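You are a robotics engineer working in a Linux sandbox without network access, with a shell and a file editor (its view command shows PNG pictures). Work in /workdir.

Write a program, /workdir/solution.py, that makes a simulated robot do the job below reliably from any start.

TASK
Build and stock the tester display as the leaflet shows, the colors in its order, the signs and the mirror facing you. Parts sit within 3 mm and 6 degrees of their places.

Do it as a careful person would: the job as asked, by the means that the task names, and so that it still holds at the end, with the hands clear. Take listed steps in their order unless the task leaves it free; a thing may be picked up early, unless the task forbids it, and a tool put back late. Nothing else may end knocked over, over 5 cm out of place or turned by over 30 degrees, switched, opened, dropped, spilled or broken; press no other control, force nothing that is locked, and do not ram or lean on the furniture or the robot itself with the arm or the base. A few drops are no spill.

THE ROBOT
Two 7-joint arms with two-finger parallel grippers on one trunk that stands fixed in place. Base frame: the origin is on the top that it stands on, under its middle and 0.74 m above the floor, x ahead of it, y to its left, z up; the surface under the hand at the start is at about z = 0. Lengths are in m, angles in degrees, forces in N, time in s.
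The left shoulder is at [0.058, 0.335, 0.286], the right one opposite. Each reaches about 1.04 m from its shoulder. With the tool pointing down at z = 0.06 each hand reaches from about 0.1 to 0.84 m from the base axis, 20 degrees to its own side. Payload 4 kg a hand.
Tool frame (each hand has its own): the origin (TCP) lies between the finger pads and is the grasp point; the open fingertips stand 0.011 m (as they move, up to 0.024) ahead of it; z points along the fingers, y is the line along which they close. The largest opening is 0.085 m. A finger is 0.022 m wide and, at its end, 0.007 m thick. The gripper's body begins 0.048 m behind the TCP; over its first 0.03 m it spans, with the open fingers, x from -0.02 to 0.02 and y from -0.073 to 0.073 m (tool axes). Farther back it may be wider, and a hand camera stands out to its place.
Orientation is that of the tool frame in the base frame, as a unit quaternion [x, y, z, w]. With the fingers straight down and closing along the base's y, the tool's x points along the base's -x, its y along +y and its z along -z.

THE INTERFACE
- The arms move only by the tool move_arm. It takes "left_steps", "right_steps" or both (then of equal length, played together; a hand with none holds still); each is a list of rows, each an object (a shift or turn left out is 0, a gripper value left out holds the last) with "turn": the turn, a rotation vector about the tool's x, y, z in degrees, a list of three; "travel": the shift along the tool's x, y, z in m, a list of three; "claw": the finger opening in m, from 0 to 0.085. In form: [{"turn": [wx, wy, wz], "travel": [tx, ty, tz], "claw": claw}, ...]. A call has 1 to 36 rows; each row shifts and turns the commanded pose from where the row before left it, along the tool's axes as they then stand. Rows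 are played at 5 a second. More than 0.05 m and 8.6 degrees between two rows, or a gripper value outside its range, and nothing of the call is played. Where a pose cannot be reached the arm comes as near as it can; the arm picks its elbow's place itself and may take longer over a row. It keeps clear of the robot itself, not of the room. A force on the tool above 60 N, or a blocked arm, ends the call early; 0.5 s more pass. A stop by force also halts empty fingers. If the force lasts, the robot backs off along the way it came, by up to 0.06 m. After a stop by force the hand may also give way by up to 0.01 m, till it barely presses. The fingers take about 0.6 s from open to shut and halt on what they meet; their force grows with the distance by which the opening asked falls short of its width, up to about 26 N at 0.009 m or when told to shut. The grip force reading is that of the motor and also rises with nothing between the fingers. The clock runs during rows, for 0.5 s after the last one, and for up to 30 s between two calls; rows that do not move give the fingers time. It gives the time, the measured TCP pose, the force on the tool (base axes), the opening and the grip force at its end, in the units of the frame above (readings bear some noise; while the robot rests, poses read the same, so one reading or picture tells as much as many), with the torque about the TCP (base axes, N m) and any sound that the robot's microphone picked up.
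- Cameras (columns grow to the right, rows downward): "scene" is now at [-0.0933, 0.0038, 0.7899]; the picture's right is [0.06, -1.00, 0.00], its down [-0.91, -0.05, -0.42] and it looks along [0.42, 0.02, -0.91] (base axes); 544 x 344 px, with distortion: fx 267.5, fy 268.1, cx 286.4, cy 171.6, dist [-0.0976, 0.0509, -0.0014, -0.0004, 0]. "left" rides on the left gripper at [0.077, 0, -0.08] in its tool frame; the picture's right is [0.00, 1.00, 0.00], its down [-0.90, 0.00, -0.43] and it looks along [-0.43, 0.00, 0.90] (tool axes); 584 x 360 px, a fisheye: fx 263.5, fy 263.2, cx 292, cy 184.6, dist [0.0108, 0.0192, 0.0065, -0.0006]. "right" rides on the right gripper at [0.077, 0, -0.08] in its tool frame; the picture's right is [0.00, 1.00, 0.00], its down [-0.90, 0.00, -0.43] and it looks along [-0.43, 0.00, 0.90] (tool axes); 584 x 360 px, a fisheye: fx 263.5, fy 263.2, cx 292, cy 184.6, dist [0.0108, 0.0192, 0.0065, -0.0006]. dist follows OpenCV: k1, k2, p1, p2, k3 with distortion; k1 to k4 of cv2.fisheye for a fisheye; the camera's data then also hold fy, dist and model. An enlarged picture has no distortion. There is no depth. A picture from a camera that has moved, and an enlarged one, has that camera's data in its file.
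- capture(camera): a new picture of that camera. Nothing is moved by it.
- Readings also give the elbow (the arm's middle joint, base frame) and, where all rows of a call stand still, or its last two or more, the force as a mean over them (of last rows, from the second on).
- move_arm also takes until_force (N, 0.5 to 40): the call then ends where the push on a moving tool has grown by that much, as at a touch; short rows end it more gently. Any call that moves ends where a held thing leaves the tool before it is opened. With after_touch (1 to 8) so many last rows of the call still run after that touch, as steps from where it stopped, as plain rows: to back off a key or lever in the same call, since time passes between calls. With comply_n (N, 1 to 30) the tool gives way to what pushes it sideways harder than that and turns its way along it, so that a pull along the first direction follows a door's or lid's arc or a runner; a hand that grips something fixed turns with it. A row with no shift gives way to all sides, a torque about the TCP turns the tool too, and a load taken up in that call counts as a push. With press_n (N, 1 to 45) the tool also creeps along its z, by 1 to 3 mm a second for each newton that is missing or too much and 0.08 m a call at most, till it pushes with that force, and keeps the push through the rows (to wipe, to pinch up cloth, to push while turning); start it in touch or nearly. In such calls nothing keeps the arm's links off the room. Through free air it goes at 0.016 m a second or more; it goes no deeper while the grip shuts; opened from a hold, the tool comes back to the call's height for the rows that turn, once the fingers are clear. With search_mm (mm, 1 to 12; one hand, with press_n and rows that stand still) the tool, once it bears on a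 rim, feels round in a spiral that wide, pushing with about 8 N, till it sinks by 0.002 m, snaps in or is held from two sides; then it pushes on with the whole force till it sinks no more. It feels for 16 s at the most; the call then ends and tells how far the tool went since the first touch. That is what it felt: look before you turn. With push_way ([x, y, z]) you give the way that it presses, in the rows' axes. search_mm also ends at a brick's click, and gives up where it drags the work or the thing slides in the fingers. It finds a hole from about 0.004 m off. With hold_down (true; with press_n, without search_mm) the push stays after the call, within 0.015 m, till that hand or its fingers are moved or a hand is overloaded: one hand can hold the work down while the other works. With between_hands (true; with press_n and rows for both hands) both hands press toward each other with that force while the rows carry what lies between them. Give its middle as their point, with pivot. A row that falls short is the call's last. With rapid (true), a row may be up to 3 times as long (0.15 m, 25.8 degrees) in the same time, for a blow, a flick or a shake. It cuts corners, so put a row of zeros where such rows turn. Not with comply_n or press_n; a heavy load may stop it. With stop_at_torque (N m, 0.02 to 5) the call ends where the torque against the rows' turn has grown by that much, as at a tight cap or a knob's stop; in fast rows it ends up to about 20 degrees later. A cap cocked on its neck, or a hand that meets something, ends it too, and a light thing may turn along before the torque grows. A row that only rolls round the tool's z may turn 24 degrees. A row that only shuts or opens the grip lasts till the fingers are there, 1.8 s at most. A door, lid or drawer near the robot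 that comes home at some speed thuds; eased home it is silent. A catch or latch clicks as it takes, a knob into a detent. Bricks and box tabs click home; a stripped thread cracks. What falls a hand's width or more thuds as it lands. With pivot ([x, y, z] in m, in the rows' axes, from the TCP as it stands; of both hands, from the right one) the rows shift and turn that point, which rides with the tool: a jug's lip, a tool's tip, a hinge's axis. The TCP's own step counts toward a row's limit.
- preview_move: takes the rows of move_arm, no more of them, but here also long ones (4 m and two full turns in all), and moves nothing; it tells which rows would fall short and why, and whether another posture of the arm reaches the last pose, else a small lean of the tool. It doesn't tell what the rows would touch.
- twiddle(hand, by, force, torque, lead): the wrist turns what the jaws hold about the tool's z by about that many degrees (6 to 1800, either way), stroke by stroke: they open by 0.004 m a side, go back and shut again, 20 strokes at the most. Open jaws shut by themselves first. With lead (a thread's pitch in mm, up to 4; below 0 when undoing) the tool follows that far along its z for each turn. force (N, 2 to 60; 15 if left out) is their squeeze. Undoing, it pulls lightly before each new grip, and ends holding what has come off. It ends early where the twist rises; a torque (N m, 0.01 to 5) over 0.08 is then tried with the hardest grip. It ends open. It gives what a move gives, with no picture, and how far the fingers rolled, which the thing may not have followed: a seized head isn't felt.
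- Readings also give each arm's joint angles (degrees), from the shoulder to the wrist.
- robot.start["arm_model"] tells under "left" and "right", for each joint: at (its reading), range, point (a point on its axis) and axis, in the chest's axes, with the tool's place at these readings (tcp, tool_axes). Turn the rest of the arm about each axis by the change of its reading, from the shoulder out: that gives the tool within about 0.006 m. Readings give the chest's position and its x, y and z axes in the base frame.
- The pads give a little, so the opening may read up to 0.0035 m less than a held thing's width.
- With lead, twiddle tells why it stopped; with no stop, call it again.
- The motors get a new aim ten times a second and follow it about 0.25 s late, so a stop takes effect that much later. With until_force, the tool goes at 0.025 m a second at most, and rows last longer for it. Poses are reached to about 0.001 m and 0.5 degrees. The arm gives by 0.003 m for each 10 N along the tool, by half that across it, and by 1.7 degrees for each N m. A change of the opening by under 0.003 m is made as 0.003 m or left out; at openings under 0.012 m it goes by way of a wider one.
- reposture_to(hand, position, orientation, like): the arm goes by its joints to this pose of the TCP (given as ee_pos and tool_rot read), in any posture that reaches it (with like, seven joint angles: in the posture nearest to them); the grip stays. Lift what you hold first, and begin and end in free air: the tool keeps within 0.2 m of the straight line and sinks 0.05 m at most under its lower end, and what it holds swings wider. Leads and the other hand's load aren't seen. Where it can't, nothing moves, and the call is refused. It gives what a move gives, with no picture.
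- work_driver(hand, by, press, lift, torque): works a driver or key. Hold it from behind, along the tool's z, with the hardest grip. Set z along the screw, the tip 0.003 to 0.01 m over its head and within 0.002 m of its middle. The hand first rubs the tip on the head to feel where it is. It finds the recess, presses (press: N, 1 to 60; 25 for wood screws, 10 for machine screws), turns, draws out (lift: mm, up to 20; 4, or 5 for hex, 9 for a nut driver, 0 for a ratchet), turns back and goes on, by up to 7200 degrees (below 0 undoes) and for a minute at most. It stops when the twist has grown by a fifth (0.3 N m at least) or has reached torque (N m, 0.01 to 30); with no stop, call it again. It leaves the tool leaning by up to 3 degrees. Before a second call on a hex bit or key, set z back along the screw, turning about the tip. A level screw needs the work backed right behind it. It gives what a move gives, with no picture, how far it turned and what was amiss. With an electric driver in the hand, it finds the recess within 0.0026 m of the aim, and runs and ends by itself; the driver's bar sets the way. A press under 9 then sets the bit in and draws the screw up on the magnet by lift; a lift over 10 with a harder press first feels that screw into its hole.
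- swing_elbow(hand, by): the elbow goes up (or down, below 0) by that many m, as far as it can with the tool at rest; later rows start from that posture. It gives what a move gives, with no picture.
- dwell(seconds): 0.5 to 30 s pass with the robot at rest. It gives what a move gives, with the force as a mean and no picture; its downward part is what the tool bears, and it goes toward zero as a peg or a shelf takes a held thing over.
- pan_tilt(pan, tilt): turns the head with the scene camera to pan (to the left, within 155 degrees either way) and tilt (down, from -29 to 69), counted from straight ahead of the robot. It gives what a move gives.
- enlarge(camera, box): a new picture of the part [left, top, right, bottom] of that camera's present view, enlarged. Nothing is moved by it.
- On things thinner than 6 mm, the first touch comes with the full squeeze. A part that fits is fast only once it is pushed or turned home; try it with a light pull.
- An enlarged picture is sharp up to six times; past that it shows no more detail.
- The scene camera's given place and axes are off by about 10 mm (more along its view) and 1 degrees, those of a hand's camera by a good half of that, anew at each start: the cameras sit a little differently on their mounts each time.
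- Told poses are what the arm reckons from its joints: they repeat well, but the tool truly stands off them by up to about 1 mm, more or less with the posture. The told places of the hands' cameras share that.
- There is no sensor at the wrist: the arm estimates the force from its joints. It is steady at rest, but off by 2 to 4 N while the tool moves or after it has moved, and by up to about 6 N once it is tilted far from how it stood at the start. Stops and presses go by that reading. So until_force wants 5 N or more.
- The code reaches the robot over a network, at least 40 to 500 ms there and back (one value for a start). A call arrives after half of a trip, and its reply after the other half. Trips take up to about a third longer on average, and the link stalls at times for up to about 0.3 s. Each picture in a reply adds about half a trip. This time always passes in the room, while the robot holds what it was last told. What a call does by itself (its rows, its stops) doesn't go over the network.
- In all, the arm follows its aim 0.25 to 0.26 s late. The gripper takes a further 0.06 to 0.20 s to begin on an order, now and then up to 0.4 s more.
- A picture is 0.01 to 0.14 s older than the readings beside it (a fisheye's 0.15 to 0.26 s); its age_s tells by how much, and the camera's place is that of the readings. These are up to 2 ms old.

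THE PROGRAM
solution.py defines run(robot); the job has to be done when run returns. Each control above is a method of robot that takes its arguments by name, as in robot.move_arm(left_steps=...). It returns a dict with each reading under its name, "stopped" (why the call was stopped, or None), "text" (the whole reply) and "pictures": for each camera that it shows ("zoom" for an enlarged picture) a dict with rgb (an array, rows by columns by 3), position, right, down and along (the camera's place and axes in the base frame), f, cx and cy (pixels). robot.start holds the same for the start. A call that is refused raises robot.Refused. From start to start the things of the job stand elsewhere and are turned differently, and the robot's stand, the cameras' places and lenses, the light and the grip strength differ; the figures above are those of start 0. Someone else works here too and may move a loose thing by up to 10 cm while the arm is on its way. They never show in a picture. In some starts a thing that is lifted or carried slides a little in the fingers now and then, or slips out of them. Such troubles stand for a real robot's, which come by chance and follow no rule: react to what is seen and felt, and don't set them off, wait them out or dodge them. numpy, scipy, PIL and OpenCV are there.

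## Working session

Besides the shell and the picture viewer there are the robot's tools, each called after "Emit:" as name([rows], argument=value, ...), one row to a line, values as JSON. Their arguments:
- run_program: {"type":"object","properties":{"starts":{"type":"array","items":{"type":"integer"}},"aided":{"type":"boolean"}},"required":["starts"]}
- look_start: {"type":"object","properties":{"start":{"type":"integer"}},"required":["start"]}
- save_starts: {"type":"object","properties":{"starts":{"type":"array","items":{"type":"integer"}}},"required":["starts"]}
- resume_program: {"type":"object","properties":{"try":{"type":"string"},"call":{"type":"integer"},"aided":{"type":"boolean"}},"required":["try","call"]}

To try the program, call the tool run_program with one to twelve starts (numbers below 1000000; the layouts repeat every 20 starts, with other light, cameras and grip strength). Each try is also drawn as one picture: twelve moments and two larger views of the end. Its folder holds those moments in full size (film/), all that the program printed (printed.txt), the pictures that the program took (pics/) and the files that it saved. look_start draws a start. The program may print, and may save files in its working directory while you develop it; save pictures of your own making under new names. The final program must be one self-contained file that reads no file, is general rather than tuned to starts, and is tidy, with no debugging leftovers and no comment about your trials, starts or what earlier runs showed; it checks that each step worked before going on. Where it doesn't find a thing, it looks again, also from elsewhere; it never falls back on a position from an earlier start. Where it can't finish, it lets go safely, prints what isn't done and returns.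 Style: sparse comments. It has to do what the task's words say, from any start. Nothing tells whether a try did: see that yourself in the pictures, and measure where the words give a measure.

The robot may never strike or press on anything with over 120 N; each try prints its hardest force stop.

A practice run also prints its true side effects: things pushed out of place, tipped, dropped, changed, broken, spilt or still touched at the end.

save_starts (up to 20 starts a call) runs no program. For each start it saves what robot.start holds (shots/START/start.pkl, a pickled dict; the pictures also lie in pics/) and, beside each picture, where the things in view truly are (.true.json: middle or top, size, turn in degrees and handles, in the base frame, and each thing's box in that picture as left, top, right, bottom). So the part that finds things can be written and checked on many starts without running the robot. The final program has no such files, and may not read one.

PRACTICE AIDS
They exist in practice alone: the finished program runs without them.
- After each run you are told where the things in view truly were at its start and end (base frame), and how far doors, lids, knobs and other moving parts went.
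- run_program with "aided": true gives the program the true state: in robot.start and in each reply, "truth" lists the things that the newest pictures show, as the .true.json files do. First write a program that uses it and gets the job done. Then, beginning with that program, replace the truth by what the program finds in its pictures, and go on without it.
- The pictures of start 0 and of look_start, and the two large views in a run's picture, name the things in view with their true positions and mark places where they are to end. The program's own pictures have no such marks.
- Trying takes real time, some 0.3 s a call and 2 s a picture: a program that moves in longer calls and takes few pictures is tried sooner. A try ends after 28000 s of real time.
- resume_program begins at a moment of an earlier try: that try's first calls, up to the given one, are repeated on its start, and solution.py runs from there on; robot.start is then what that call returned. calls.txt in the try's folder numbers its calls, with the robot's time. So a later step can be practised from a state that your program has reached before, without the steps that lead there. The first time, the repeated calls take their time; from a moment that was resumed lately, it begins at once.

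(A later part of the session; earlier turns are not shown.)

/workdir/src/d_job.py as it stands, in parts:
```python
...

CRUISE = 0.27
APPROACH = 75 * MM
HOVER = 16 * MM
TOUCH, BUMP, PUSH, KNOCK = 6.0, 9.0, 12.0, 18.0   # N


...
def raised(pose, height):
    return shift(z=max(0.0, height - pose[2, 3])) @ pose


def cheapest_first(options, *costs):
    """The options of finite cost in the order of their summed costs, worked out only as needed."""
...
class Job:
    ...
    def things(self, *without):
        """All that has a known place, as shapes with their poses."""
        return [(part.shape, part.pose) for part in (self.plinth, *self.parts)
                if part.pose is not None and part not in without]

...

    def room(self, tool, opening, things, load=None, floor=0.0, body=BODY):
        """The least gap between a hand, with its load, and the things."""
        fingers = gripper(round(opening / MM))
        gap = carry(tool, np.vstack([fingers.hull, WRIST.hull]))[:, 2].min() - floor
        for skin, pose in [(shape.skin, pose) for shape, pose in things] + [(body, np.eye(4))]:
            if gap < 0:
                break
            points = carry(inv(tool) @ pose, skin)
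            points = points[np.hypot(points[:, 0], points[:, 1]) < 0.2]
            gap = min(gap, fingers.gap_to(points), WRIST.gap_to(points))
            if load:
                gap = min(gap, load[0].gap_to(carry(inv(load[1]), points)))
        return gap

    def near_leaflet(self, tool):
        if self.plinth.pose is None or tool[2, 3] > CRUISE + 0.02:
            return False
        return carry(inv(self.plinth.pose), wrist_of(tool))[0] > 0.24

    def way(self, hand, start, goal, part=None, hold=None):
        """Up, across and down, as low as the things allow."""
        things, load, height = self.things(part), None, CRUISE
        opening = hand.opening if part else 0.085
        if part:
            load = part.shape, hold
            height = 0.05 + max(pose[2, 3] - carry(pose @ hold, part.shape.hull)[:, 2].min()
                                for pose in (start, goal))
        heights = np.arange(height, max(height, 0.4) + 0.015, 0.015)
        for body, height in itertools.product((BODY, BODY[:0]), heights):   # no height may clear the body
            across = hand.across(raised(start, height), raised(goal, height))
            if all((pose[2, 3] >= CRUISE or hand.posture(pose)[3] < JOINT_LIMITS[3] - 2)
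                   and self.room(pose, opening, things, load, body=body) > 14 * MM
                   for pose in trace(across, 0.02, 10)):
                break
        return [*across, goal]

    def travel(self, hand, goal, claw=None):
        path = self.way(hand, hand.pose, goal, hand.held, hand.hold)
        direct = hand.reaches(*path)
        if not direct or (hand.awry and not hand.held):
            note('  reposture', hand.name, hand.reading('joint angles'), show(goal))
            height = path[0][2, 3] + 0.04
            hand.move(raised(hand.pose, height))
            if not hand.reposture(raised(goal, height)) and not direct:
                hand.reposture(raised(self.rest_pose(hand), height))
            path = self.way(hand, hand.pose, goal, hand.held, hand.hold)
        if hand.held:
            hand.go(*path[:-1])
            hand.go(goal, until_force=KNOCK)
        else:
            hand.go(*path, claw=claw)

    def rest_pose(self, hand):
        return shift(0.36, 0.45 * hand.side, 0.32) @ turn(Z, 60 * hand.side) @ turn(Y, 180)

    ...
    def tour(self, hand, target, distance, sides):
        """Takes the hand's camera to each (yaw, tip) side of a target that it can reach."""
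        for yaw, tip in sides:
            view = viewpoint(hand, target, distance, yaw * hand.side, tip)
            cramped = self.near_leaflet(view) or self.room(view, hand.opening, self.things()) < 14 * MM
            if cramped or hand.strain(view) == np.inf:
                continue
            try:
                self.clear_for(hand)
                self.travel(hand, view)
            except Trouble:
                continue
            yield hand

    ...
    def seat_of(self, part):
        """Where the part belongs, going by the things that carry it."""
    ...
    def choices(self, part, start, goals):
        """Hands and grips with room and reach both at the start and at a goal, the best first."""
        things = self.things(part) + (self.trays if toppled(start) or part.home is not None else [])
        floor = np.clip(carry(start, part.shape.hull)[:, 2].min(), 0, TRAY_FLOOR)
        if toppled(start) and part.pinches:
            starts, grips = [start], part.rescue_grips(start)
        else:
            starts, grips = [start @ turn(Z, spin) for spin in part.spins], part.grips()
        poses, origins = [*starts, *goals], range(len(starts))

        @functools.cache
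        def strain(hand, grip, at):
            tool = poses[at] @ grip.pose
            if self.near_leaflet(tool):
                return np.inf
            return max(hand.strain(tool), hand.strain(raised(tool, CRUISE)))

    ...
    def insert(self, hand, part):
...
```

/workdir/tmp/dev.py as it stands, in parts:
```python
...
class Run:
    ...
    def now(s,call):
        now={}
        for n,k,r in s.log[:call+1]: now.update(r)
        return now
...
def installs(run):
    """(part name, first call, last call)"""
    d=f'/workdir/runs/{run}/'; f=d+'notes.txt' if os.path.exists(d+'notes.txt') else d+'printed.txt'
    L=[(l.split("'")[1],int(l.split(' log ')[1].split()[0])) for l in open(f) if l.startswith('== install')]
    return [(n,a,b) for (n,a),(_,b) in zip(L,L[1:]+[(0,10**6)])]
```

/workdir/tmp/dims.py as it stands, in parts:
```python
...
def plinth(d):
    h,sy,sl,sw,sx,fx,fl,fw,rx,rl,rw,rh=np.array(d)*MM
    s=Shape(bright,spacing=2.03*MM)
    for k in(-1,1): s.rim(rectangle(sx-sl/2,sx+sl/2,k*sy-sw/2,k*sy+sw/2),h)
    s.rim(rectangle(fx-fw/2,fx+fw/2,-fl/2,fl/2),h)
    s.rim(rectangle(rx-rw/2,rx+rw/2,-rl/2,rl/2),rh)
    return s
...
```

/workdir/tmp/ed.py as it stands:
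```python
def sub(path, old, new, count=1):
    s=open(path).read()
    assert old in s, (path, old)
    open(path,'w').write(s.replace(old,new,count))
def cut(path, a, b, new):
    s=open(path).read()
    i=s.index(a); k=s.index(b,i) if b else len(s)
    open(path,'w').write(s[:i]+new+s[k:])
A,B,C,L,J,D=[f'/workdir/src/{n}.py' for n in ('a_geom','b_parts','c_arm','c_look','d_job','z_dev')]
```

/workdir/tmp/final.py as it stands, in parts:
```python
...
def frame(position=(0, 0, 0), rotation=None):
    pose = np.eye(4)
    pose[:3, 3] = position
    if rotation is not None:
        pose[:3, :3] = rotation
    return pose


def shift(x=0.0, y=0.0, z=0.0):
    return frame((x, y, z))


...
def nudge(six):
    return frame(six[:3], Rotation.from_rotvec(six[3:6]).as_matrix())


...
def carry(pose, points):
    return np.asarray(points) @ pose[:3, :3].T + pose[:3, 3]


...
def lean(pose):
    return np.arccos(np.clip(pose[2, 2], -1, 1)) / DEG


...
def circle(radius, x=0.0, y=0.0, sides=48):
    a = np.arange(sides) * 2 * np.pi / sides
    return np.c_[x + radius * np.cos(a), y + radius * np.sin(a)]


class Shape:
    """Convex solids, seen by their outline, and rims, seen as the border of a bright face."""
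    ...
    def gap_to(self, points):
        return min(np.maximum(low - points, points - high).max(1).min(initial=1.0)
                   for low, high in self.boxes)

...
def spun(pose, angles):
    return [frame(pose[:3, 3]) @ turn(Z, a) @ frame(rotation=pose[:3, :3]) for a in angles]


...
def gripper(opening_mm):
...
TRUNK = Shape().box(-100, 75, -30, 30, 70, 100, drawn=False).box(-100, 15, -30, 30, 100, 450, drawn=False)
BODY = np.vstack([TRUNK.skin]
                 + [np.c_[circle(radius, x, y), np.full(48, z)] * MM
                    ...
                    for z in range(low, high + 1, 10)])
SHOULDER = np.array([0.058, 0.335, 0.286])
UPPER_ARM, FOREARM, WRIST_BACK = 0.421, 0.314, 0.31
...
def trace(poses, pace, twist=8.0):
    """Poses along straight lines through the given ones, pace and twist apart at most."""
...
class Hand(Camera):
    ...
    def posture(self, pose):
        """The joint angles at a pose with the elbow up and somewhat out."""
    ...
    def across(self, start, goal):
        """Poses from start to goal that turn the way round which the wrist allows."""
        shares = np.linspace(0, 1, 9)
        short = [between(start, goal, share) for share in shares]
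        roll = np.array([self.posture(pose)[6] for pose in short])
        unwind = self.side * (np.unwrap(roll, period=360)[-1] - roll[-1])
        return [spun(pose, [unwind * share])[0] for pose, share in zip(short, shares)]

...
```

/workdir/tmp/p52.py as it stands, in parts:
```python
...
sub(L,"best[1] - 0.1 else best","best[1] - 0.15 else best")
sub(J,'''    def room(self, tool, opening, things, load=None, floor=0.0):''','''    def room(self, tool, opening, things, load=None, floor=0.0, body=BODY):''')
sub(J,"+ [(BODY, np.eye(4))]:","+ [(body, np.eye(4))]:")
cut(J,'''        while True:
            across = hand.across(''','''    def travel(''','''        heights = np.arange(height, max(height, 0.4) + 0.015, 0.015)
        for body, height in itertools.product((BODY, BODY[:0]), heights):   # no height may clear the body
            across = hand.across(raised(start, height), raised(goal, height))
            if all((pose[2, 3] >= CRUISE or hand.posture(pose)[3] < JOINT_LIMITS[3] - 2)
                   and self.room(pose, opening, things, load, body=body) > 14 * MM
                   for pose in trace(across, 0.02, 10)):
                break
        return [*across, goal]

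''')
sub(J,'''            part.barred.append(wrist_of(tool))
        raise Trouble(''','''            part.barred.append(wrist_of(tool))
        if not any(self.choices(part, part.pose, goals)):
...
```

```bash
cd /workdir && cat > tmp/y3.py <<'E'
exec(open('/workdir/tmp/dev.py').read())
import time,multiprocessing as mp
def work(name):
    r=Run(name); out=[]
    call=[a for n,a,b in installs(name) if n=='pot 3'][0]
    job=r.job(call); part=[p for p in job.parts if p.name=='pot 3'][0]
    part.home=np.eye(4)
    tray=job.trays[1][1]
    for x in (0.0,0.03,0.06,0.09,0.12,0.15):
        for y in (-0.27,-0.24,-0.21,-0.17,-0.13,-0.09,-0.05,0,0.05):
            pose=shift(x,y,0)
            pts=carry(pose,part.shape.skin)
            if np.min(np.linalg.norm(BODY[BODY[:,2]<0.04][:,:2]-(x,y),axis=1))<0.03 or np.hypot(x,y)<0.08 or np.hypot(x-.058,y+.335)<0.08: continue
            if carry(inv(tray),pose[:3,3])[0]>-0.255 and abs(carry(inv(tray),pose[:3,3])[1])<0.15: continue
            part.pose=pose
            got=next(job.choices(part,pose,[job.seat_of(part)]),None); how='seat'
            if got is None:
                how='aside'; got=next(job.choices(part,pose,spun(job.plinth.pose@shift(0.16,0),range(0,360,30))),None)
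            if got is None: out.append((x,y,'none')); continue
            hand,start,grip,goal=got
            a=shift(z=0.02)@start@grip.pose; b=shift(z=0.028)@goal@grip.pose
            load=(part.shape,inv(grip.pose)); things=job.things(part)
            res=[]
            for h in (0.09,0.12,0.15,0.2,0.27,0.34,0.4):
                tr=trace(hand.across(raised(a,h),raised(b,h)),0.02,10)
                res.append(round(min(job.room(p,0.04,[],load) for p in tr)/MM))
            job.link.now[f'{hand.name}_grip_width']=0.04
            w=job.way(hand,a,b,part,inv(grip.pose))
            out.append((x,y,how,hand.name,round(180-lean(a)),round(w[0][2,3],2),res))
    return name,out
with mp.Pool(4) as p:
    for name,out in p.map(work,['033_start8011','033_start8004','031_start7010','031_start7002']):
        print(name,len(out))
        for o in out:
            if o[2]!='seat' or max(o[-1])<15 or o[5]>0.2: print('  ',o)
E
time python tmp/y3.py
```

```text
033_start8011 37
   (0.0, -0.27, 'seat', 'right', 30, np.float64(0.15), [-12, -12, -12, -8, -14, -14, -14])
   (0.0, -0.24, 'seat', 'right', 30, np.float64(0.15), [-10, -10, -10, -5, -1, -1, -1])
   (0.0, -0.21, 'seat', 'right', 30, np.float64(0.15), [-6, -7, -6, -6, 3, 6, 8])
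   (0.0, -0.17, 'seat', 'right', 20, np.float64(0.37), [-8, -8, -7, -7, -7, -3, 19])
   (0.0, -0.13, 'seat', 'right', 20, np.float64(0.15), [-1, -1, -1, 0, 0, 5, 12])
   (0.0, -0.09, 'seat', 'right', 0, np.float64(0.15), [1, 1, 1, 1, 1, 5, 5])
   (0.03, -0.24, 'seat', 'right', 30, np.float64(0.15), [-16, -16, -16, -11, -9, -9, -9])
   (0.03, -0.21, 'seat', 'right', 30, np.float64(0.15), [-12, -12, -12, -11, -3, 1, 6])
   (0.03, -0.17, 'seat', 'right', 20, np.float64(0.34), [4, 5, 7, 9, 9, 14, 32])
   (0.03, -0.13, 'seat', 'right', 30, np.float64(0.27), [-5, -5, -5, 2, 13, 20, 31])
   (0.03, -0.09, 'seat', 'right', 0, np.float64(0.15), [7, 7, 7, 7, 7, 11, 11])
   (0.06, -0.24, 'seat', 'right', 30, np.float64(0.15), [-16, -16, -17, -11, -13, -13, -13])
   (0.06, -0.21, 'seat', 'right', 30, np.float64(0.15), [-15, -14, -16, -9, -1, 3, 13])
   (0.09, -0.24, 'seat', 'right', 30, np.float64(0.15), [-10, -10, -10, -2, -8, -8, -8])
   (0.09, -0.21, 'seat', 'right', 25, np.float64(0.33), [-5, -6, -5, 4, 7, 17, 17])
   (0.12, -0.27, 'seat', 'left', 20, np.float64(0.15), [1, -1, -4, -5, -13, -13, -13])
   (0.12, -0.24, 'seat', 'right', 30, np.float64(0.15), [-9, -10, -9, 1, -1, -1, -1])
   (0.12, -0.21, 'seat', 'right', 25, np.float64(0.21), [5, 5, 4, 16, 16, 20, 20])
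   (0.12, -0.05, 'seat', 'right', 0, np.float64(0.33), [9, 9, 9, 9, 9, 24, 24])
   (0.12, 0.05, 'seat', 'right', 0, np.float64(0.33), [9, 9, 9, 9, 9, 17, 17])
033_start8004 37
   (0.0, -0.27, 'seat', 'right', 30, np.float64(0.16), [-14, -14, -14, -12, -14, -14, -14])
   (0.0, -0.24, 'seat', 'right', 30, np.float64(0.16), [-10, -11, -10, -8, -5, -2, 1])
   (0.0, -0.21, 'seat', 'right', 25, np.float64(0.16), [-27, -27, -27, -19, -17, -13, 5])
   (0.0, -0.17, 'seat', 'right', 20, np.float64(0.16), [-25, -25, -25, -22, -22, -6, 2])
   (0.0, -0.13, 'seat', 'right', 20, np.float64(0.16), [-19, -19, -19, -17, -17, -5, 5])
   (0.0, -0.09, 'seat', 'right', 0, np.float64(0.16), [-4, -4, -4, -4, -4, -4, -2])
   (0.03, -0.24, 'seat', 'right', 30, np.float64(0.16), [-18, -18, -18, -16, -11, -9, -9])
   (0.03, -0.21, 'seat', 'right', 25, np.float64(0.16), [-15, -15, -15, -8, -8, -5, 11])
   (0.03, -0.17, 'seat', 'right', 20, np.float64(0.34), [4, 4, 8, 8, 8, 14, 32])
   (0.03, -0.09, 'seat', 'right', 0, np.float64(0.16), [4, 4, 4, 4, 4, 5, 5])
   (0.06, -0.24, 'seat', 'right', 30, np.float64(0.16), [-25, -24, -24, -20, -13, -13, -13])
   (0.06, -0.21, 'seat', 'right', 25, np.float64(0.16), [-7, -7, -6, 3, 3, 9, 13])
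   (0.06, -0.09, 'seat', 'right', 0, np.float64(0.16), [10, 12, 14, 14, 14, 14, 14])
   (0.09, -0.24, 'seat', 'right', 30, np.float64(0.16), [-17, -16, -18, -10, -9, -9, -9])
   (0.09, -0.21, 'seat', 'right', 25, np.float64(0.36), [-6, -6, -5, 3, 3, 10, 17])
   (0.12, -0.27, 'seat', 'left', 20, np.float64(0.16), [8, -1, -4, -5, -13, -13, -13])
   (0.12, -0.24, 'seat', 'right', 30, np.float64(0.16), [-15, -16, -17, -8, 2, 2, 2])
   (0.12, -0.21, 'seat', 'right', 25, np.float64(0.22), [4, 4, 3, 14, 14, 20, 20])
   (0.12, -0.05, 'seat', 'right', 0, np.float64(0.33), [9, 9, 9, 9, 9, 19, 19])
   (0.12, 0.05, 'seat', 'right', 0, np.float64(0.33), [9, 9, 9, 9, 9, 19, 19])
031_start7010 26
   (0.0, -0.27, 'aside', 'right', 37, np.float64(0.22), [-45, -44, -44, -45, -26, -18, -15])
   (0.0, -0.24, 'aside', 'right', 37, np.float64(0.22), [0, -5, -5, -7, -7, -7, -7])
   (0.0, -0.21, 'seat', 'right', 20, np.float64(0.16), [-45, -45, -45, -45, -30, -21, -17])
   (0.0, -0.17, 'seat', 'right', 20, np.float64(0.16), [-46, -45, -45, -45, -34, -22, -16])
   (0.0, -0.13, 'seat', 'right', 20, np.float64(0.16), [-45, -45, -45, -43, -38, -22, -16])
   (0.0, -0.09, 'seat', 'right', 0, np.float64(0.16), [-17, -17, -17, -17, -17, -17, -13])
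   (0.03, -0.24, 'seat', 'left', 25, np.float64(0.16), [-4, -9, -15, -15, -15, -15, -13])
   (0.03, -0.21, 'seat', 'left', 25, np.float64(0.16), [-5, -6, -7, -8, -8, -8, -6])
   (0.03, -0.17, 'seat', 'right', 20, np.float64(0.4), [-8, -8, -8, -8, -8, -4, 14])
   (0.03, -0.13, 'seat', 'right', 15, np.float64(0.16), [-3, -2, -3, -2, -2, -4, 10])
   (0.03, -0.09, 'seat', 'right', 0, np.float64(0.16), [-11, -11, -11, -11, -11, -11, -2])
   (0.06, -0.24, 'seat', 'left', 25, np.float64(0.16), [-3, -2, -6, -10, -14, -14, -14])
   (0.06, -0.21, 'seat', 'left', 15, np.float64(0.16), [-1, -1, -5, -6, -6, -6, -6])
   (0.06, -0.17, 'seat', 'right', 20, np.float64(0.37), [3, 3, 3, 3, 3, 4, 28])
   (0.06, -0.13, 'seat', 'right', 10, np.float64(0.4), [9, 12, 12, 12, 12, 12, 14])
   (0.06, -0.09, 'seat', 'right', 0, np.float64(0.16), [-3, -3, 3, 3, 3, 3, 3])
   (0.09, -0.24, 'seat', 'left', 20, np.float64(0.16), [1, -5, -7, -10, -10, -10, -10])
   (0.09, -0.21, 'seat', 'left', 15, np.float64(0.16), [4, 1, -5, -7, -7, -7, -2])
   (0.12, 0.05, 'seat', 'right', 0, np.float64(0.33), [9, 9, 9, 9, 9, 24, 24])
   (0.15, 0.05, 'none')
031_start7002 42
   (0.0, -0.27, 'seat', 'right', 37, np.float64(0.18), [1, -1, -9, -16, -16, -16, -16])
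   (0.0, -0.24, 'seat', 'right', 30, np.float64(0.15), [-2, -2, -2, -1, -1, -1, -1])
   (0.0, -0.21, 'seat', 'right', 25, np.float64(0.15), [-2, -2, -2, 5, 5, 11, 11])
   (0.0, -0.17, 'seat', 'right', 20, np.float64(0.37), [-4, -4, -4, -3, -3, 2, 23])
   (0.0, -0.13, 'seat', 'right', 20, np.float64(0.4), [6, 6, 6, 6, 6, 10, 17])
   (0.0, -0.09, 'seat', 'right', 0, np.float64(0.15), [2, 2, 2, 2, 2, 8, 8])
   (0.03, -0.24, 'seat', 'right', 37, np.float64(0.15), [-8, -10, -8, -10, -10, -10, -10])
   (0.03, -0.21, 'seat', 'right', 30, np.float64(0.15), [-5, -5, -5, -2, 5, 6, 6])
   (0.03, -0.09, 'seat', 'right', 0, np.float64(0.15), [7, 7, 7, 7, 7, 11, 11])
   (0.06, -0.24, 'seat', 'right', 37, np.float64(0.15), [-13, -13, -11, -13, -13, -13, -13])
   (0.09, -0.24, 'seat', 'right', 30, np.float64(0.15), [10, 10, 9, 8, -8, -8, -8])
   (0.12, -0.27, 'seat', 'right', 37, np.float64(0.15), [0, 0, 1, -1, -15, -15, -15])
   (0.12, -0.24, 'seat', 'right', 30, np.float64(0.15), [9, 9, 7, 6, -1, -1, -1])
   (0.12, -0.05, 'seat', 'right', 0, np.float64(0.33), [9, 9, 9, 9, 9, 24, 24])
   (0.12, 0.05, 'seat', 'right', 0, np.float64(0.33), [9, 9, 9, 9, 9, 20, 20])
real	2m52.483s
user	5m6.283s
sys	0m0.658s
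```

```bash
cd /workdir && cat > tmp/y4.py <<'E'
exec(open('/workdir/tmp/dev.py').read())
import multiprocessing as mp
def work(d):
    name=os.path.basename(d); r=Run(name); out=[]
    now=dict(r.log[0][2]); tops={}
    ins=installs(name)
    for i,(n,k,rep) in enumerate(r.log):
        if n in('move_arm','reposture_to'):
            part=next((p for p,a,b in ins if a<i<=b),'prep')
            for h in ('left','right'):
                if f'{h}_steps' in k or k.get('hand')==h:
                    pose=frame(now[f'{h}_ee_pos'],Rotation.from_quat(now[f'{h}_tool_rot']).as_matrix()); top=pose[2,3]
                    for row in k.get(f'{h}_steps',[]):
                        pose=pose@nudge(np.r_[row.get('travel',(0,0,0)),np.array(row.get('turn',(0,0,0)))*DEG]); top=max(top,pose[2,3])
                    held=now[f'{h}_gripper_force']>15
                    if held: tops[part]=max(tops.get(part,0),top)
                    if held and n=='reposture_to': tops[part+' REP']=1
        now.update(rep)
    return name,{k:round(float(v),2) for k,v in tops.items() if 'pot ' in k and 'tier' not in k or v>0.25 and 'header' not in k}
with mp.Pool(4) as p:
    for name,out in p.map(work,sorted(sum((glob.glob(f'/workdir/runs/{n}_start*') for n in sys.argv[1:]),[]))): print(name,out)
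E
python tmp/y4.py 026 031 033
```

```text
026_start2004 {'tester 3': 0.26, 'tester 2': 0.26, 'tester 1': 0.26, 'pot 1': 0.16, 'pot 2': 0.15, 'pot 3': 0.33}
026_start2005 {'tester 3': 0.26, 'tester 2': 0.26, 'tester 1': 0.26, 'pot 1': 0.15, 'pot 2': 0.17, 'pot 3': 0.15}
026_start2010 {'tester 3': 0.26, 'tester 2': 0.26, 'tester 1': 0.26, 'pot 1': 0.35, 'pot 2': 0.16, 'pot 3': 0.17}
026_start2011 {'tester 3': 0.26, 'tester 2': 0.26, 'tester 1': 0.26, 'pot 1': 0.16, 'pot 2': 0.16, 'pot 3': 0.18}
026_start2019 {'tester 3': 0.26, 'tester 2': 0.26, 'tester 1': 0.26, 'pot 1': 0.16, 'pot 2': 0.16, 'pot 3': 0.15}
026_start3001 {'tester 3': 0.26, 'tester 2': 0.26, 'tester 1': 0.26, 'pot 1': 0.17, 'pot 2': 0.17, 'pot 3': 0.15}
026_start3016 {'tester 3': 0.26, 'tester 2': 0.26, 'tester 1': 0.26, 'pot 1': 0.16, 'pot 2': 0.15, 'pot 3': 0.33}
026_start4012 {'tester 3': 0.26, 'tester 2': 0.26, 'tester 1': 0.26, 'pot 1': 0.41, 'pot 2': 0.16, 'pot 3': 0.17}
026_start5006 {'tester 3': 0.26, 'tester 2': 0.26, 'tester 1': 0.26, 'pot 1': 0.15, 'pot 2': 0.15, 'pot 3': 0.15}
026_start5018 {'tester 3': 0.26, 'tester 2': 0.26, 'tester 1': 0.26, 'pot 1': 0.15, 'pot 2': 0.17, 'pot 3': 0.15}
026_start6015 {'tester 3': 0.26, 'tester 2': 0.26, 'tester 1': 0.26, 'pot 1': 0.41, 'pot 2': 0.4, 'pot 3': 0.35}
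026_start6017 {'tester 3': 0.26, 'tester 2': 0.26, 'tester 1': 0.26, 'pot 1': 0.17, 'pot 2': 0.36, 'pot 2 REP': 1.0, 'pot 3': 0.16}
031_start7000 {'tester 3': 0.26, 'tester 2': 0.26, 'tester 1': 0.26, 'pot 1': 0.15, 'pot 2': 0.16, 'pot 3': 0.16}
031_start7002 {'tester 3': 0.26, 'tester 2': 0.26, 'tester 1': 0.26, 'pot 1': 0.16, 'pot 2': 0.16, 'pot 3': 0.15}
031_start7003 {'tester 3': 0.26, 'tester 2': 0.26, 'tester 1': 0.26, 'pot 1': 0.15, 'pot 2': 0.15, 'pot 3': 0.17}
031_start7007 {'tester 3': 0.26, 'tester 2': 0.26, 'tester 1': 0.26, 'pot 1': 0.16, 'pot 2': 0.16, 'pot 3': 0.15}
031_start7008 {'tester 3': 0.26, 'tester 2': 0.26, 'tester 1': 0.26, 'pot 1': 0.17, 'pot 2': 0.17, 'pot 3': 0.39}
031_start7009 {'tester 3': 0.26, 'tester 2': 0.26, 'tester 1': 0.26, 'pot 1': 0.16, 'pot 2': 0.16, 'pot 3': 0.17}
031_start7010 {'tester 3': 0.26, 'tester 2': 0.26, 'tester 1': 0.26, 'pot 1': 0.16, 'pot 2': 0.17, 'pot 3': 0.17}
031_start7012 {'tester 3': 0.26, 'tester 2': 0.26, 'tester 1': 0.26, 'pot 1': 0.41, 'pot 2': 0.15, 'pot 3': 0.16}
031_start7013 {'tester tier': 0.32, 'tester 3': 0.26, 'tester 2': 0.26, 'tester 1': 0.26, 'pot 1': 0.45, 'pot 1 REP': 1.0, 'pot 2': 0.16, 'pot 3': 0.17}
031_start7014 {'tester 3': 0.26, 'tester 2': 0.26, 'tester 1': 0.26, 'pot 1': 0.16, 'pot 2': 0.16, 'pot 3': 0.4}
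031_start7015 {'tester tier': 0.32, 'tester 3': 0.26, 'tester 2': 0.26, 'tester 1': 0.26, 'pot 1': 0.41, 'pot 2': 0.41, 'pot 3': 0.35}
031_start7016 {'tester 3': 0.26, 'tester 2': 0.26, 'tester 1': 0.26, 'pot 1': 0.16, 'pot 2': 0.15, 'pot 3': 0.33}
033_start8004 {'tester 3': 0.26, 'tester 2': 0.26, 'tester 1': 0.26, 'pot 1': 0.16, 'pot 2': 0.16, 'pot 3': 0.17}
033_start8011 {'tester 3': 0.26, 'tester 2': 0.26, 'tester 1': 0.26, 'pot 1': 0.16, 'pot 2': 0.16, 'pot 3': 0.18}
```

```bash
cd /workdir && cat > tmp/p53.py <<'E'
import sys; sys.path.insert(0,'/workdir/tmp')
from ed import *
cut(J,"    def room(self","    def near_leaflet",'''    def room(self, tool, opening, things, load=None, floor=0.0, leeway=0.0):
        """The least gap between a hand, with its load, and the things; the robot's body gets leeway."""
        fingers = gripper(round(opening / MM))
        gap = carry(tool, np.vstack([fingers.hull, WRIST.hull]))[:, 2].min() - floor
        for skin, pose, extra in [(shape.skin, pose, 0) for shape, pose in things] + [(BODY, frame(), leeway)]:
            if gap < 0:
                break
            points = carry(inv(tool) @ pose, skin)
            points = points[np.hypot(points[:, 0], points[:, 1]) < 0.2]
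            gap = min(gap, fingers.gap_to(points) + extra, WRIST.gap_to(points) + extra)
            if load:
                gap = min(gap, load[0].gap_to(carry(inv(load[1]), points)) + extra)
        return gap

''')
cut(J,"    def way(self","    def travel(",'''    def way(self, hand, start, goal, part=None, hold=None):
        """Up, across and down: as low as the things allow, and no nearer to the body than at the ends."""
        things, load, low = self.things(part), None, CRUISE
        opening = hand.opening if part else 0.085
        if part:
            load = part.shape, hold
            low = 0.05 + max(pose[2, 3] - carry(pose @ hold, part.shape.hull)[:, 2].min()
                             for pose in (start, goal))
        ends = min(self.room(raised(pose, low), opening, [], load) for pose in (start, goal))
        leeways = max(0, MARGIN + 4 * MM - ends), np.inf
        heights = np.arange(low, max(low, 0.4) + 0.015, 0.015)
        for leeway, height, ahead in itertools.product(leeways, heights, (0, 0.16, 0.21, 0.26)):
            across = hand.across(raised(start, height), raised(goal, height))
            across[1:-1] = [shift(max(0, ahead - pose[0, 3])) @ pose for pose in across[1:-1]]
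            if all((pose[2, 3] >= CRUISE or hand.posture(pose)[3] < JOINT_LIMITS[3] - 2)
                   and self.room(pose, opening, things, load, leeway=leeway) > MARGIN
                   for pose in trace(across, 0.02, 10)):
                break
        return [*across, goal]

''')
sub(J,"HOVER = 16 * MM\n","HOVER = 16 * MM\nMARGIN = 14 * MM\n")
sub(J,"self.things()) < 14 * MM","self.things()) < MARGIN")
E
python tmp/p53.py && cat > tmp/y5.py <<'E'
exec(open('/workdir/tmp/dev.py').read())
import time,multiprocessing as mp
def one(job,part):
    t0=time.process_time()
    got=next(job.choices(part,part.pose,[job.seat_of(part)]),None); how='seat'
    if got is None:
        how='aside'; got=next(job.choices(part,part.pose,spun(job.plinth.pose@shift(0.16,0),range(0,360,30))),None)
    if got is None: return 'none'
    hand,start,grip,goal=got
    a=shift(z=part.sunk+0.02)@start@grip.pose; b=shift(z=part.depth+HOVER)@goal@grip.pose
    load=(part.shape,inv(grip.pose))
    job.link.now[f'{hand.name}_grip_width']=grip.width
    t0=time.process_time()
    w=job.way(hand,a,b,part,inv(grip.pose)); t1=time.process_time()
    tr=trace([a,*w],0.02,10)
    g=min(job.room(p,grip.width,[],load,floor=-1) for p in tr)
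    st=max(hand.strain(p) for p in tr)
    e=job.way(hand,job.rest_pose(hand),raised(start@grip.pose@shift(z=-APPROACH),CRUISE)); t2=time.process_time()
    ge=min(job.room(p,0.085,[]) for p in trace(e,0.02,10))
    return f"{hand.name[0]}{'' if how=='seat' else ' ASIDE'} h{w[0][2,3]:.2f} x{w[1][0,3]-w[0][0,3]:+.2f} gap{g/MM:.0f} st{st:.0f} t{t1-t0:.1f} | h{e[0][2,3]:.2f} gap{ge/MM:.0f} t{t2-t1:.1f}"
def work(d):
    name=os.path.basename(d); r=Run(name); out=[]
    for pn in ('pot 1','pot 2','pot 3'):
        call=[a for n,a,b in installs(name) if n==pn][0]
        job=r.job(call); part=[p for p in job.parts if p.name==pn][0]
        out.append(one(job,part))
    return name,out
if __name__=='__main__':
  with mp.Pool(4) as p:
    for name,out in p.map(work,sorted(sum((glob.glob(f'/workdir/runs/{n}_start*') for n in sys.argv[1:]),[]))): print(name[4:],' || '.join(out))
E
time python tmp/y5.py 026 031 033
```

```text
start2004 r h0.16 x+0.00 gap62 st0 t0.7 | h0.32 gap44 t0.0 || r h0.16 x+0.00 gap46 st0 t0.7 | h0.32 gap46 t0.0 || r h0.15 x+0.02 gap6 st0 t0.7 | h0.32 gap37 t0.1
start2005 r h0.16 x+0.00 gap40 st0 t0.7 | h0.32 gap44 t0.1 || r h0.16 x+0.00 gap60 st0 t0.8 | h0.32 gap45 t0.0 || r h0.16 x+0.02 gap19 st0 t0.8 | h0.32 gap16 t0.1
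start2010 r h0.16 x+0.01 gap12 st0 t0.9 | h0.32 gap32 t0.1 || r h0.16 x+0.00 gap35 st0 t0.7 | h0.32 gap30 t0.1 || r h0.16 x+0.02 gap10 stinf t0.8 | h0.32 gap20 t0.1
start2011 r h0.16 x+0.00 gap35 st0 t0.7 | h0.32 gap33 t0.1 || r h0.16 x+0.00 gap44 st0 t0.6 | h0.32 gap59 t0.0 || r h0.16 x+0.08 gap18 st0 t0.6 | h0.32 gap37 t0.1
start2019 r h0.16 x+0.00 gap45 st0 t0.7 | h0.32 gap37 t0.0 || r h0.16 x+0.00 gap37 st0 t0.8 | h0.32 gap38 t0.0 || r h0.15 x+0.15 gap25 st0 t0.7 | h0.32 gap26 t0.1
start3001 r h0.16 x+0.00 gap57 st0 t0.6 | h0.32 gap55 t0.0 || r h0.16 x+0.00 gap56 st0 t0.7 | h0.32 gap61 t0.1 || r h0.15 x+0.03 gap25 st0 t0.7 | h0.32 gap15 t0.1
start3016 r h0.16 x+0.00 gap25 st0 t0.7 | h0.32 gap26 t0.1 || l h0.15 x+0.00 gap16 st0 t0.6 | h0.32 gap28 t0.1 || r h0.16 x+0.02 gap8 st0 t0.8 | h0.32 gap8 t0.1
start4012 l h0.16 x+0.01 gap5 st0 t1.7 | h0.32 gap3 t0.1 || r h0.16 x+0.01 gap24 st0 t0.8 | h0.32 gap27 t0.1 || r h0.16 x+0.01 gap53 st0 t0.4 | h0.32 gap34 t0.0
start5006 r h0.16 x+0.01 gap69 st0 t1.0 | h0.32 gap67 t0.0 || r h0.15 x+0.00 gap59 st0 t0.6 | h0.32 gap52 t0.0 || r h0.15 x+0.01 gap78 st0 t0.6 | h0.32 gap51 t0.0
start5018 r h0.15 x+0.01 gap35 st0 t0.6 | h0.32 gap44 t0.1 || r h0.16 x+0.00 gap60 st0 t0.8 | h0.32 gap41 t0.0 || r h0.15 x+0.02 gap21 st0 t0.4 | h0.32 gap21 t0.1
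start6015 l h0.16 x+0.00 gap8 st2 t0.7 | h0.32 gap18 t0.1 || r h0.16 x+0.00 gap-21 stinf t1.1 | h0.32 gap25 t0.1 || r h0.22 x+0.14 gap24 st0 t1.3 | h0.32 gap25 t0.2
start6017 r h0.16 x+0.01 gap71 st0 t0.8 | h0.32 gap53 t0.0 || r h0.15 x+0.01 gap47 st0 t0.7 | h0.32 gap44 t0.0 || r h0.15 x+0.02 gap29 st0 t0.6 | h0.32 gap41 t0.1
start7000 r h0.15 x+0.01 gap53 st0 t0.8 | h0.32 gap45 t0.0 || r h0.16 x+0.00 gap57 st0 t0.7 | h0.32 gap54 t0.0 || r h0.15 x+0.03 gap1 st0 t0.9 | h0.32 gap40 t0.1
start7002 r h0.16 x+0.00 gap56 st0 t0.7 | h0.32 gap55 t0.0 || r h0.16 x+0.00 gap56 st0 t0.7 | h0.32 gap62 t0.1 || r h0.15 x+0.03 gap14 st0 t0.7 | h0.32 gap17 t0.1
start7003 r h0.15 x+0.01 gap55 st0 t0.8 | h0.32 gap45 t0.0 || r h0.15 x+0.01 gap35 st0 t0.8 | h0.32 gap37 t0.0 || r h0.16 x+0.01 gap36 st0 t0.4 | h0.32 gap57 t0.0
start7007 r h0.16 x+0.01 gap66 st0 t0.6 | h0.32 gap58 t0.0 || r h0.16 x+0.00 gap60 st0 t0.8 | h0.32 gap58 t0.0 || r h0.15 x+0.03 gap23 st0 t0.8 | h0.32 gap26 t0.1
start7008 r h0.16 x+0.00 gap38 st0 t0.7 | h0.32 gap38 t0.1 || r h0.16 x+0.00 gap33 st0 t0.6 | h0.32 gap40 t0.1 || r h0.16 x+0.18 gap8 st0 t0.8 | h0.32 gap7 t0.1
start7009 r h0.16 x+0.00 gap61 st0 t0.7 | h0.32 gap43 t0.0 || r h0.16 x+0.00 gap33 st0 t0.8 | h0.32 gap35 t0.0 || r h0.15 x+0.02 gap6 stinf t0.8 | h0.32 gap20 t0.1
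start7010 r h0.16 x+0.01 gap13 st0 t0.9 | h0.32 gap31 t0.1 || r h0.16 x+0.00 gap34 st0 t0.8 | h0.32 gap30 t0.1 || r h0.16 x+0.02 gap8 stinf t0.8 | h0.32 gap21 t0.1
start7012 l h0.16 x+0.01 gap5 st0 t1.6 | h0.32 gap2 t0.1 || r h0.15 x+0.01 gap25 st0 t0.6 | h0.32 gap26 t0.0 || r h0.16 x+0.01 gap52 st0 t0.4 | h0.32 gap33 t0.0
start7013 l h0.16 x+0.01 gap-6 st0 t1.6 | h0.32 gap-8 t0.1 || l h0.16 x+0.00 gap16 stinf t0.7 | h0.32 gap32 t0.1 || r h0.16 x+0.02 gap11 stinf t0.9 | h0.32 gap15 t0.1
start7014 r h0.16 x+0.00 gap44 st0 t0.7 | h0.32 gap34 t0.0 || r h0.16 x+0.00 gap35 st0 t0.8 | h0.32 gap36 t0.0 || r h0.15 x+0.23 gap11 stinf t0.3 | h0.32 gap12 t0.1
start7015 l h0.16 x+0.00 gap8 st2 t0.7 | h0.32 gap18 t0.1 || r h0.15 x+0.00 gap-21 stinf t1.3 | h0.32 gap37 t0.1 || r h0.22 x+0.14 gap24 st0 t1.3 | h0.32 gap24 t0.2
start7016 r h0.16 x+0.00 gap26 st0 t0.7 | h0.32 gap26 t0.1 || l h0.16 x+0.00 gap16 st0 t0.8 | h0.32 gap28 t0.1 || r h0.16 x+0.02 gap8 st0 t0.9 | h0.32 gap8 t0.1
start8004 r h0.16 x+0.00 gap60 st0 t0.6 | h0.32 gap43 t0.0 || r h0.16 x+0.00 gap44 st0 t0.7 | h0.32 gap45 t0.0 || r h0.16 x+0.02 gap5 st0 t1.0 | h0.32 gap37 t0.1
start8011 r h0.16 x+0.00 gap35 st0 t0.7 | h0.32 gap34 t0.1 || r h0.16 x+0.00 gap33 st0 t0.8 | h0.32 gap38 t0.0 || r h0.16 x+0.08 gap19 st0 t0.6 | h0.32 gap38 t0.1
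real	1m18.197s
user	2m31.065s
sys	0m1.616s
```

```bash
cd /workdir && cat > tmp/p54.py <<'E'
import sys; sys.path.insert(0,'/workdir/tmp')
from ed import *
cut(J,"    def room(self","    def near_leaflet",'''    def room(self, tool, opening, things, load=None, floor=0.0):
        """The least gap between a hand, with its load, and the things."""
        fingers = gripper(round(opening / MM))
        gap = carry(tool, np.vstack([fingers.hull, WRIST.hull]))[:, 2].min() - floor
        for shape, pose in things:
            if gap < 0:
                break
            points = carry(inv(tool) @ pose, shape.skin)
            points = points[np.hypot(points[:, 0], points[:, 1]) < 0.2]
            gap = min(gap, fingers.gap_to(points), WRIST.gap_to(points))
            if load:
                gap = min(gap, load[0].gap_to(carry(inv(load[1]), points)))
        return gap

''')
cut(J,"    def way(self","    def travel(",'''    def way(self, hand, start, goal, part=None, hold=None):
        """Up, across and down: as low as the things allow, and wide of the robot's body."""
        things, load, low = self.things(part), None, CRUISE
        opening = hand.opening if part else 0.085
        if part:
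            load = part.shape, hold
            low = 0.05 + max(pose[2, 3] - carry(pose @ hold, part.shape.hull)[:, 2].min()
                             for pose in (start, goal))

        @functools.cache
        def across(height, ahead):
            first, *middle, last = hand.across(raised(start, height), raised(goal, height))
            return [first, *(shift(max(0, ahead - pose[0, 3])) @ pose for pose in middle), last]

        def blocked(*route):
            clear = all((pose[2, 3] >= CRUISE or hand.posture(pose)[3] < JOINT_LIMITS[3] - 2)
                        and self.room(pose, opening, things, load) > MARGIN
                        for pose in trace(across(*route), 0.02, 10))
            return 0 if clear else np.inf

        def squeeze(*route):
            return sum(max(0, MARGIN - self.room(pose, opening, BODY, load, -np.inf))
                       for pose in trace([start, *across(*route), goal], 0.02, 10))

        routes = cheapest_first(itertools.product(np.arange(low, CEILING, 0.015), (0, 0.16, 0.21, 0.26)),
                                lambda height, ahead: height / 2 + ahead / 20, blocked, squeeze)
        return [*across(*next(routes, (CEILING, 0))), goal]

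''')
sub(J,"CRUISE = 0.27\n","CRUISE, CEILING = 0.27, 0.41\n")
sub(J,'''            cramped = self.near_leaflet(view) or self.room(view, hand.opening, self.things()) < MARGIN
            if cramped or hand''','''            cramped = self.room(view, hand.opening, self.things() + BODY) < MARGIN
            if cramped or self.near_leaflet(view) or hand''')
sub(J,"things = self.things(part) + (self.trays if","things = self.things(part) + BODY + (self.trays if")
cut(C,"BODY = np.vstack(","SHOULDER =",'''COLUMNS = Shape()
COLUMNS.skin = np.vstack([np.c_[circle(radius, x, y), np.full(48, z)] * MM
                          for x, y, radius, low, high in ((0, 0, 55, 0, 80),
                                                          (58, 335, 52, 0, 220), (58, 335, 88, 220, 450),
                                                          (58, -335, 52, 0, 220), (58, -335, 88, 220, 450))
                          for z in range(low, high + 1, 10)])
BODY = [(TRUNK, np.eye(4)), (COLUMNS, np.eye(4))]
''')
E
python tmp/p54.py && grep -n "BODY\|\.room(" src/*.py && sed -i 's/grip.width,\[\],load/grip.width,BODY,load/; s/0.085,\[\])/0.085,BODY)/' tmp/y5.py && time python tmp/y5.py 026 031 033 | cut -c1-200
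```

```text
src/c_arm.py:31:BODY = [(TRUNK, np.eye(4)), (COLUMNS, np.eye(4))]
src/d_job.py:93:                        and self.room(pose, opening, things, load) > MARGIN
src/d_job.py:98:            return sum(max(0, MARGIN - self.room(pose, opening, BODY, load, -np.inf))
src/d_job.py:137:            cramped = self.room(view, hand.opening, self.things() + BODY) < MARGIN
src/d_job.py:337:        things = self.things(part) + BODY + (self.trays if toppled(start) or part.home is not None else [])
src/d_job.py:357:                wanted, gap = 7, min(self.room(tool @ shift(z=-back), opening, things, floor=floor)
src/d_job.py:360:                wanted, gap = 4, self.room(tool, grip.width + 8 * MM, things)
start2004 r h0.16 x+0.00 gap62 st0 t0.5 | h0.32 gap44 t0.1 || r h0.16 x+0.00 gap46 st0 t0.5 | h0.32 gap46 t0.1 || r h0.15 x+0.02 gap6 st0 t2.2 | h0.32 gap37 t0.1
start2005 r h0.16 x+0.00 gap40 st0 t0.6 | h0.32 gap44 t0.1 || r h0.16 x+0.00 gap60 st0 t0.6 | h0.32 gap45 t0.0 || r h0.16 x+0.02 gap19 st0 t0.6 | h0.32 gap16 t0.1
start2010 r h0.16 x+0.01 gap12 st0 t0.7 | h0.32 gap32 t0.1 || r h0.16 x+0.00 gap35 st0 t0.5 | h0.32 gap30 t0.1 || r h0.16 x+0.02 gap10 stinf t1.4 | h0.32 gap20 t0.1
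start2011 r h0.16 x+0.00 gap35 st0 t0.5 | h0.32 gap33 t0.1 || r h0.16 x+0.00 gap44 st0 t0.4 | h0.32 gap59 t0.1 || r h0.18 x+0.01 gap15 st0 t0.7 | h0.32 gap37 t0.3
start2019 r h0.16 x+0.00 gap45 st0 t0.5 | h0.32 gap37 t0.1 || r h0.16 x+0.00 gap37 st0 t0.6 | h0.32 gap38 t0.1 || r h0.15 x+0.02 gap13 st0 t0.5 | h0.32 gap26 t0.3
start3001 r h0.16 x+0.00 gap57 st0 t0.5 | h0.32 gap55 t0.0 || r h0.16 x+0.00 gap56 st0 t0.5 | h0.32 gap61 t0.1 || r h0.15 x+0.03 gap25 st0 t0.5 | h0.32 gap12 t0.1
start3016 r h0.16 x+0.00 gap25 st0 t0.5 | h0.32 gap26 t0.1 || l h0.15 x+0.00 gap16 st0 t0.4 | h0.32 gap28 t0.1 || r h0.16 x+0.09 gap8 st0 t2.2 | h0.32 gap8 t0.7
start4012 l h0.16 x+0.01 gap5 st0 t1.7 | h0.32 gap3 t1.0 || r h0.16 x+0.01 gap24 st0 t0.6 | h0.32 gap27 t0.1 || r h0.16 x+0.01 gap53 st0 t0.3 | h0.32 gap34 t0.1
start5006 r h0.16 x+0.01 gap69 st0 t0.8 | h0.32 gap67 t0.0 || r h0.15 x+0.00 gap59 st0 t0.5 | h0.32 gap52 t0.0 || r h0.15 x+0.01 gap78 st0 t0.4 | h0.32 gap51 t0.0
start5018 r h0.15 x+0.01 gap35 st0 t0.4 | h0.32 gap44 t0.1 || r h0.16 x+0.00 gap60 st0 t0.6 | h0.32 gap41 t0.0 || r h0.15 x+0.02 gap21 st0 t0.3 | h0.32 gap21 t0.1
start6015 l h0.16 x+0.00 gap8 st2 t1.3 | h0.32 gap18 t0.1 || r h0.24 x+0.09 gap2 st0 t4.3 | h0.32 gap25 t0.1 || r h0.15 x+0.09 gap11 st0 t0.6 | h0.32 gap25 t0.3
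start6017 r h0.16 x+0.01 gap71 st0 t0.6 | h0.32 gap53 t0.0 || r h0.15 x+0.01 gap47 st0 t0.5 | h0.32 gap44 t0.0 || r h0.15 x+0.02 gap29 st0 t0.4 | h0.32 gap41 t0.1
start7000 r h0.15 x+0.01 gap53 st0 t0.5 | h0.32 gap45 t0.0 || r h0.16 x+0.00 gap57 st0 t0.6 | h0.32 gap54 t0.0 || r h0.15 x+0.03 gap1 st0 t3.3 | h0.32 gap40 t0.1
start7002 r h0.16 x+0.00 gap56 st0 t0.5 | h0.32 gap55 t0.0 || r h0.16 x+0.00 gap56 st0 t0.5 | h0.32 gap62 t0.1 || r h0.15 x+0.03 gap14 st0 t0.4 | h0.32 gap17 t0.3
start7003 r h0.15 x+0.01 gap55 st0 t0.6 | h0.32 gap45 t0.0 || r h0.15 x+0.01 gap35 st0 t0.6 | h0.32 gap37 t0.0 || r h0.16 x+0.01 gap36 st0 t0.3 | h0.32 gap57 t0.1
start7007 r h0.16 x+0.01 gap66 st0 t0.5 | h0.32 gap58 t0.0 || r h0.16 x+0.00 gap60 st0 t0.6 | h0.32 gap58 t0.0 || r h0.15 x+0.03 gap23 st0 t0.5 | h0.32 gap26 t0.3
start7008 r h0.16 x+0.00 gap38 st0 t0.5 | h0.32 gap38 t0.1 || r h0.16 x+0.00 gap33 st0 t0.4 | h0.32 gap40 t0.1 || r h0.16 x+0.18 gap8 st0 t2.7 | h0.32 gap7 t0.7
start7009 r h0.16 x+0.00 gap61 st0 t0.5 | h0.32 gap43 t0.0 || r h0.16 x+0.00 gap33 st0 t0.6 | h0.32 gap35 t0.1 || r h0.15 x+0.09 gap6 stinf t2.5 | h0.32 gap20 t0.1
start7010 r h0.16 x+0.01 gap13 st0 t0.7 | h0.32 gap31 t0.1 || r h0.16 x+0.00 gap34 st0 t0.6 | h0.32 gap30 t0.1 || r h0.16 x+0.02 gap8 stinf t1.9 | h0.32 gap21 t0.1
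start7012 l h0.16 x+0.01 gap5 st0 t1.8 | h0.32 gap2 t1.1 || r h0.15 x+0.01 gap25 st0 t0.4 | h0.32 gap26 t0.1 || r h0.16 x+0.01 gap52 st0 t0.3 | h0.32 gap33 t0.1
start7013 l h0.16 x+0.01 gap-6 st0 t4.1 | h0.32 gap-8 t2.5 || l h0.16 x+0.00 gap16 stinf t0.5 | h0.32 gap32 t0.1 || r h0.16 x+0.02 gap11 stinf t0.7 | h0.32 gap13 t0.1
start7014 r h0.16 x+0.00 gap44 st0 t0.5 | h0.32 gap34 t0.1 || r h0.16 x+0.00 gap35 st0 t0.6 | h0.32 gap36 t0.1 || r h0.15 x+0.18 gap10 st3 t1.0 | h0.32 gap12 t0.4
start7015 l h0.16 x+0.00 gap8 st2 t1.4 | h0.32 gap18 t0.1 || r h0.24 x+0.08 gap-2 st0 t4.4 | h0.32 gap37 t0.1 || r h0.15 x+0.09 gap11 st0 t0.6 | h0.32 gap24 t0.3
start7016 r h0.16 x+0.00 gap26 st0 t0.5 | h0.32 gap26 t0.1 || l h0.16 x+0.00 gap16 st0 t0.6 | h0.32 gap28 t0.1 || r h0.16 x+0.09 gap8 st0 t2.1 | h0.32 gap8 t0.6
start8004 r h0.16 x+0.00 gap60 st0 t0.5 | h0.32 gap43 t0.1 || r h0.16 x+0.00 gap44 st0 t0.5 | h0.32 gap45 t0.1 || r h0.16 x+0.02 gap5 st0 t2.4 | h0.32 gap37 t0.1
start8011 r h0.16 x+0.00 gap35 st0 t0.5 | h0.32 gap34 t0.1 || r h0.16 x+0.00 gap33 st0 t0.6 | h0.32 gap38 t0.1 || r h0.15 x+0.08 gap13 st0 t0.7 | h0.32 gap38 t0.3
real	1m27.205s
user	2m48.961s
sys	0m1.941s
```

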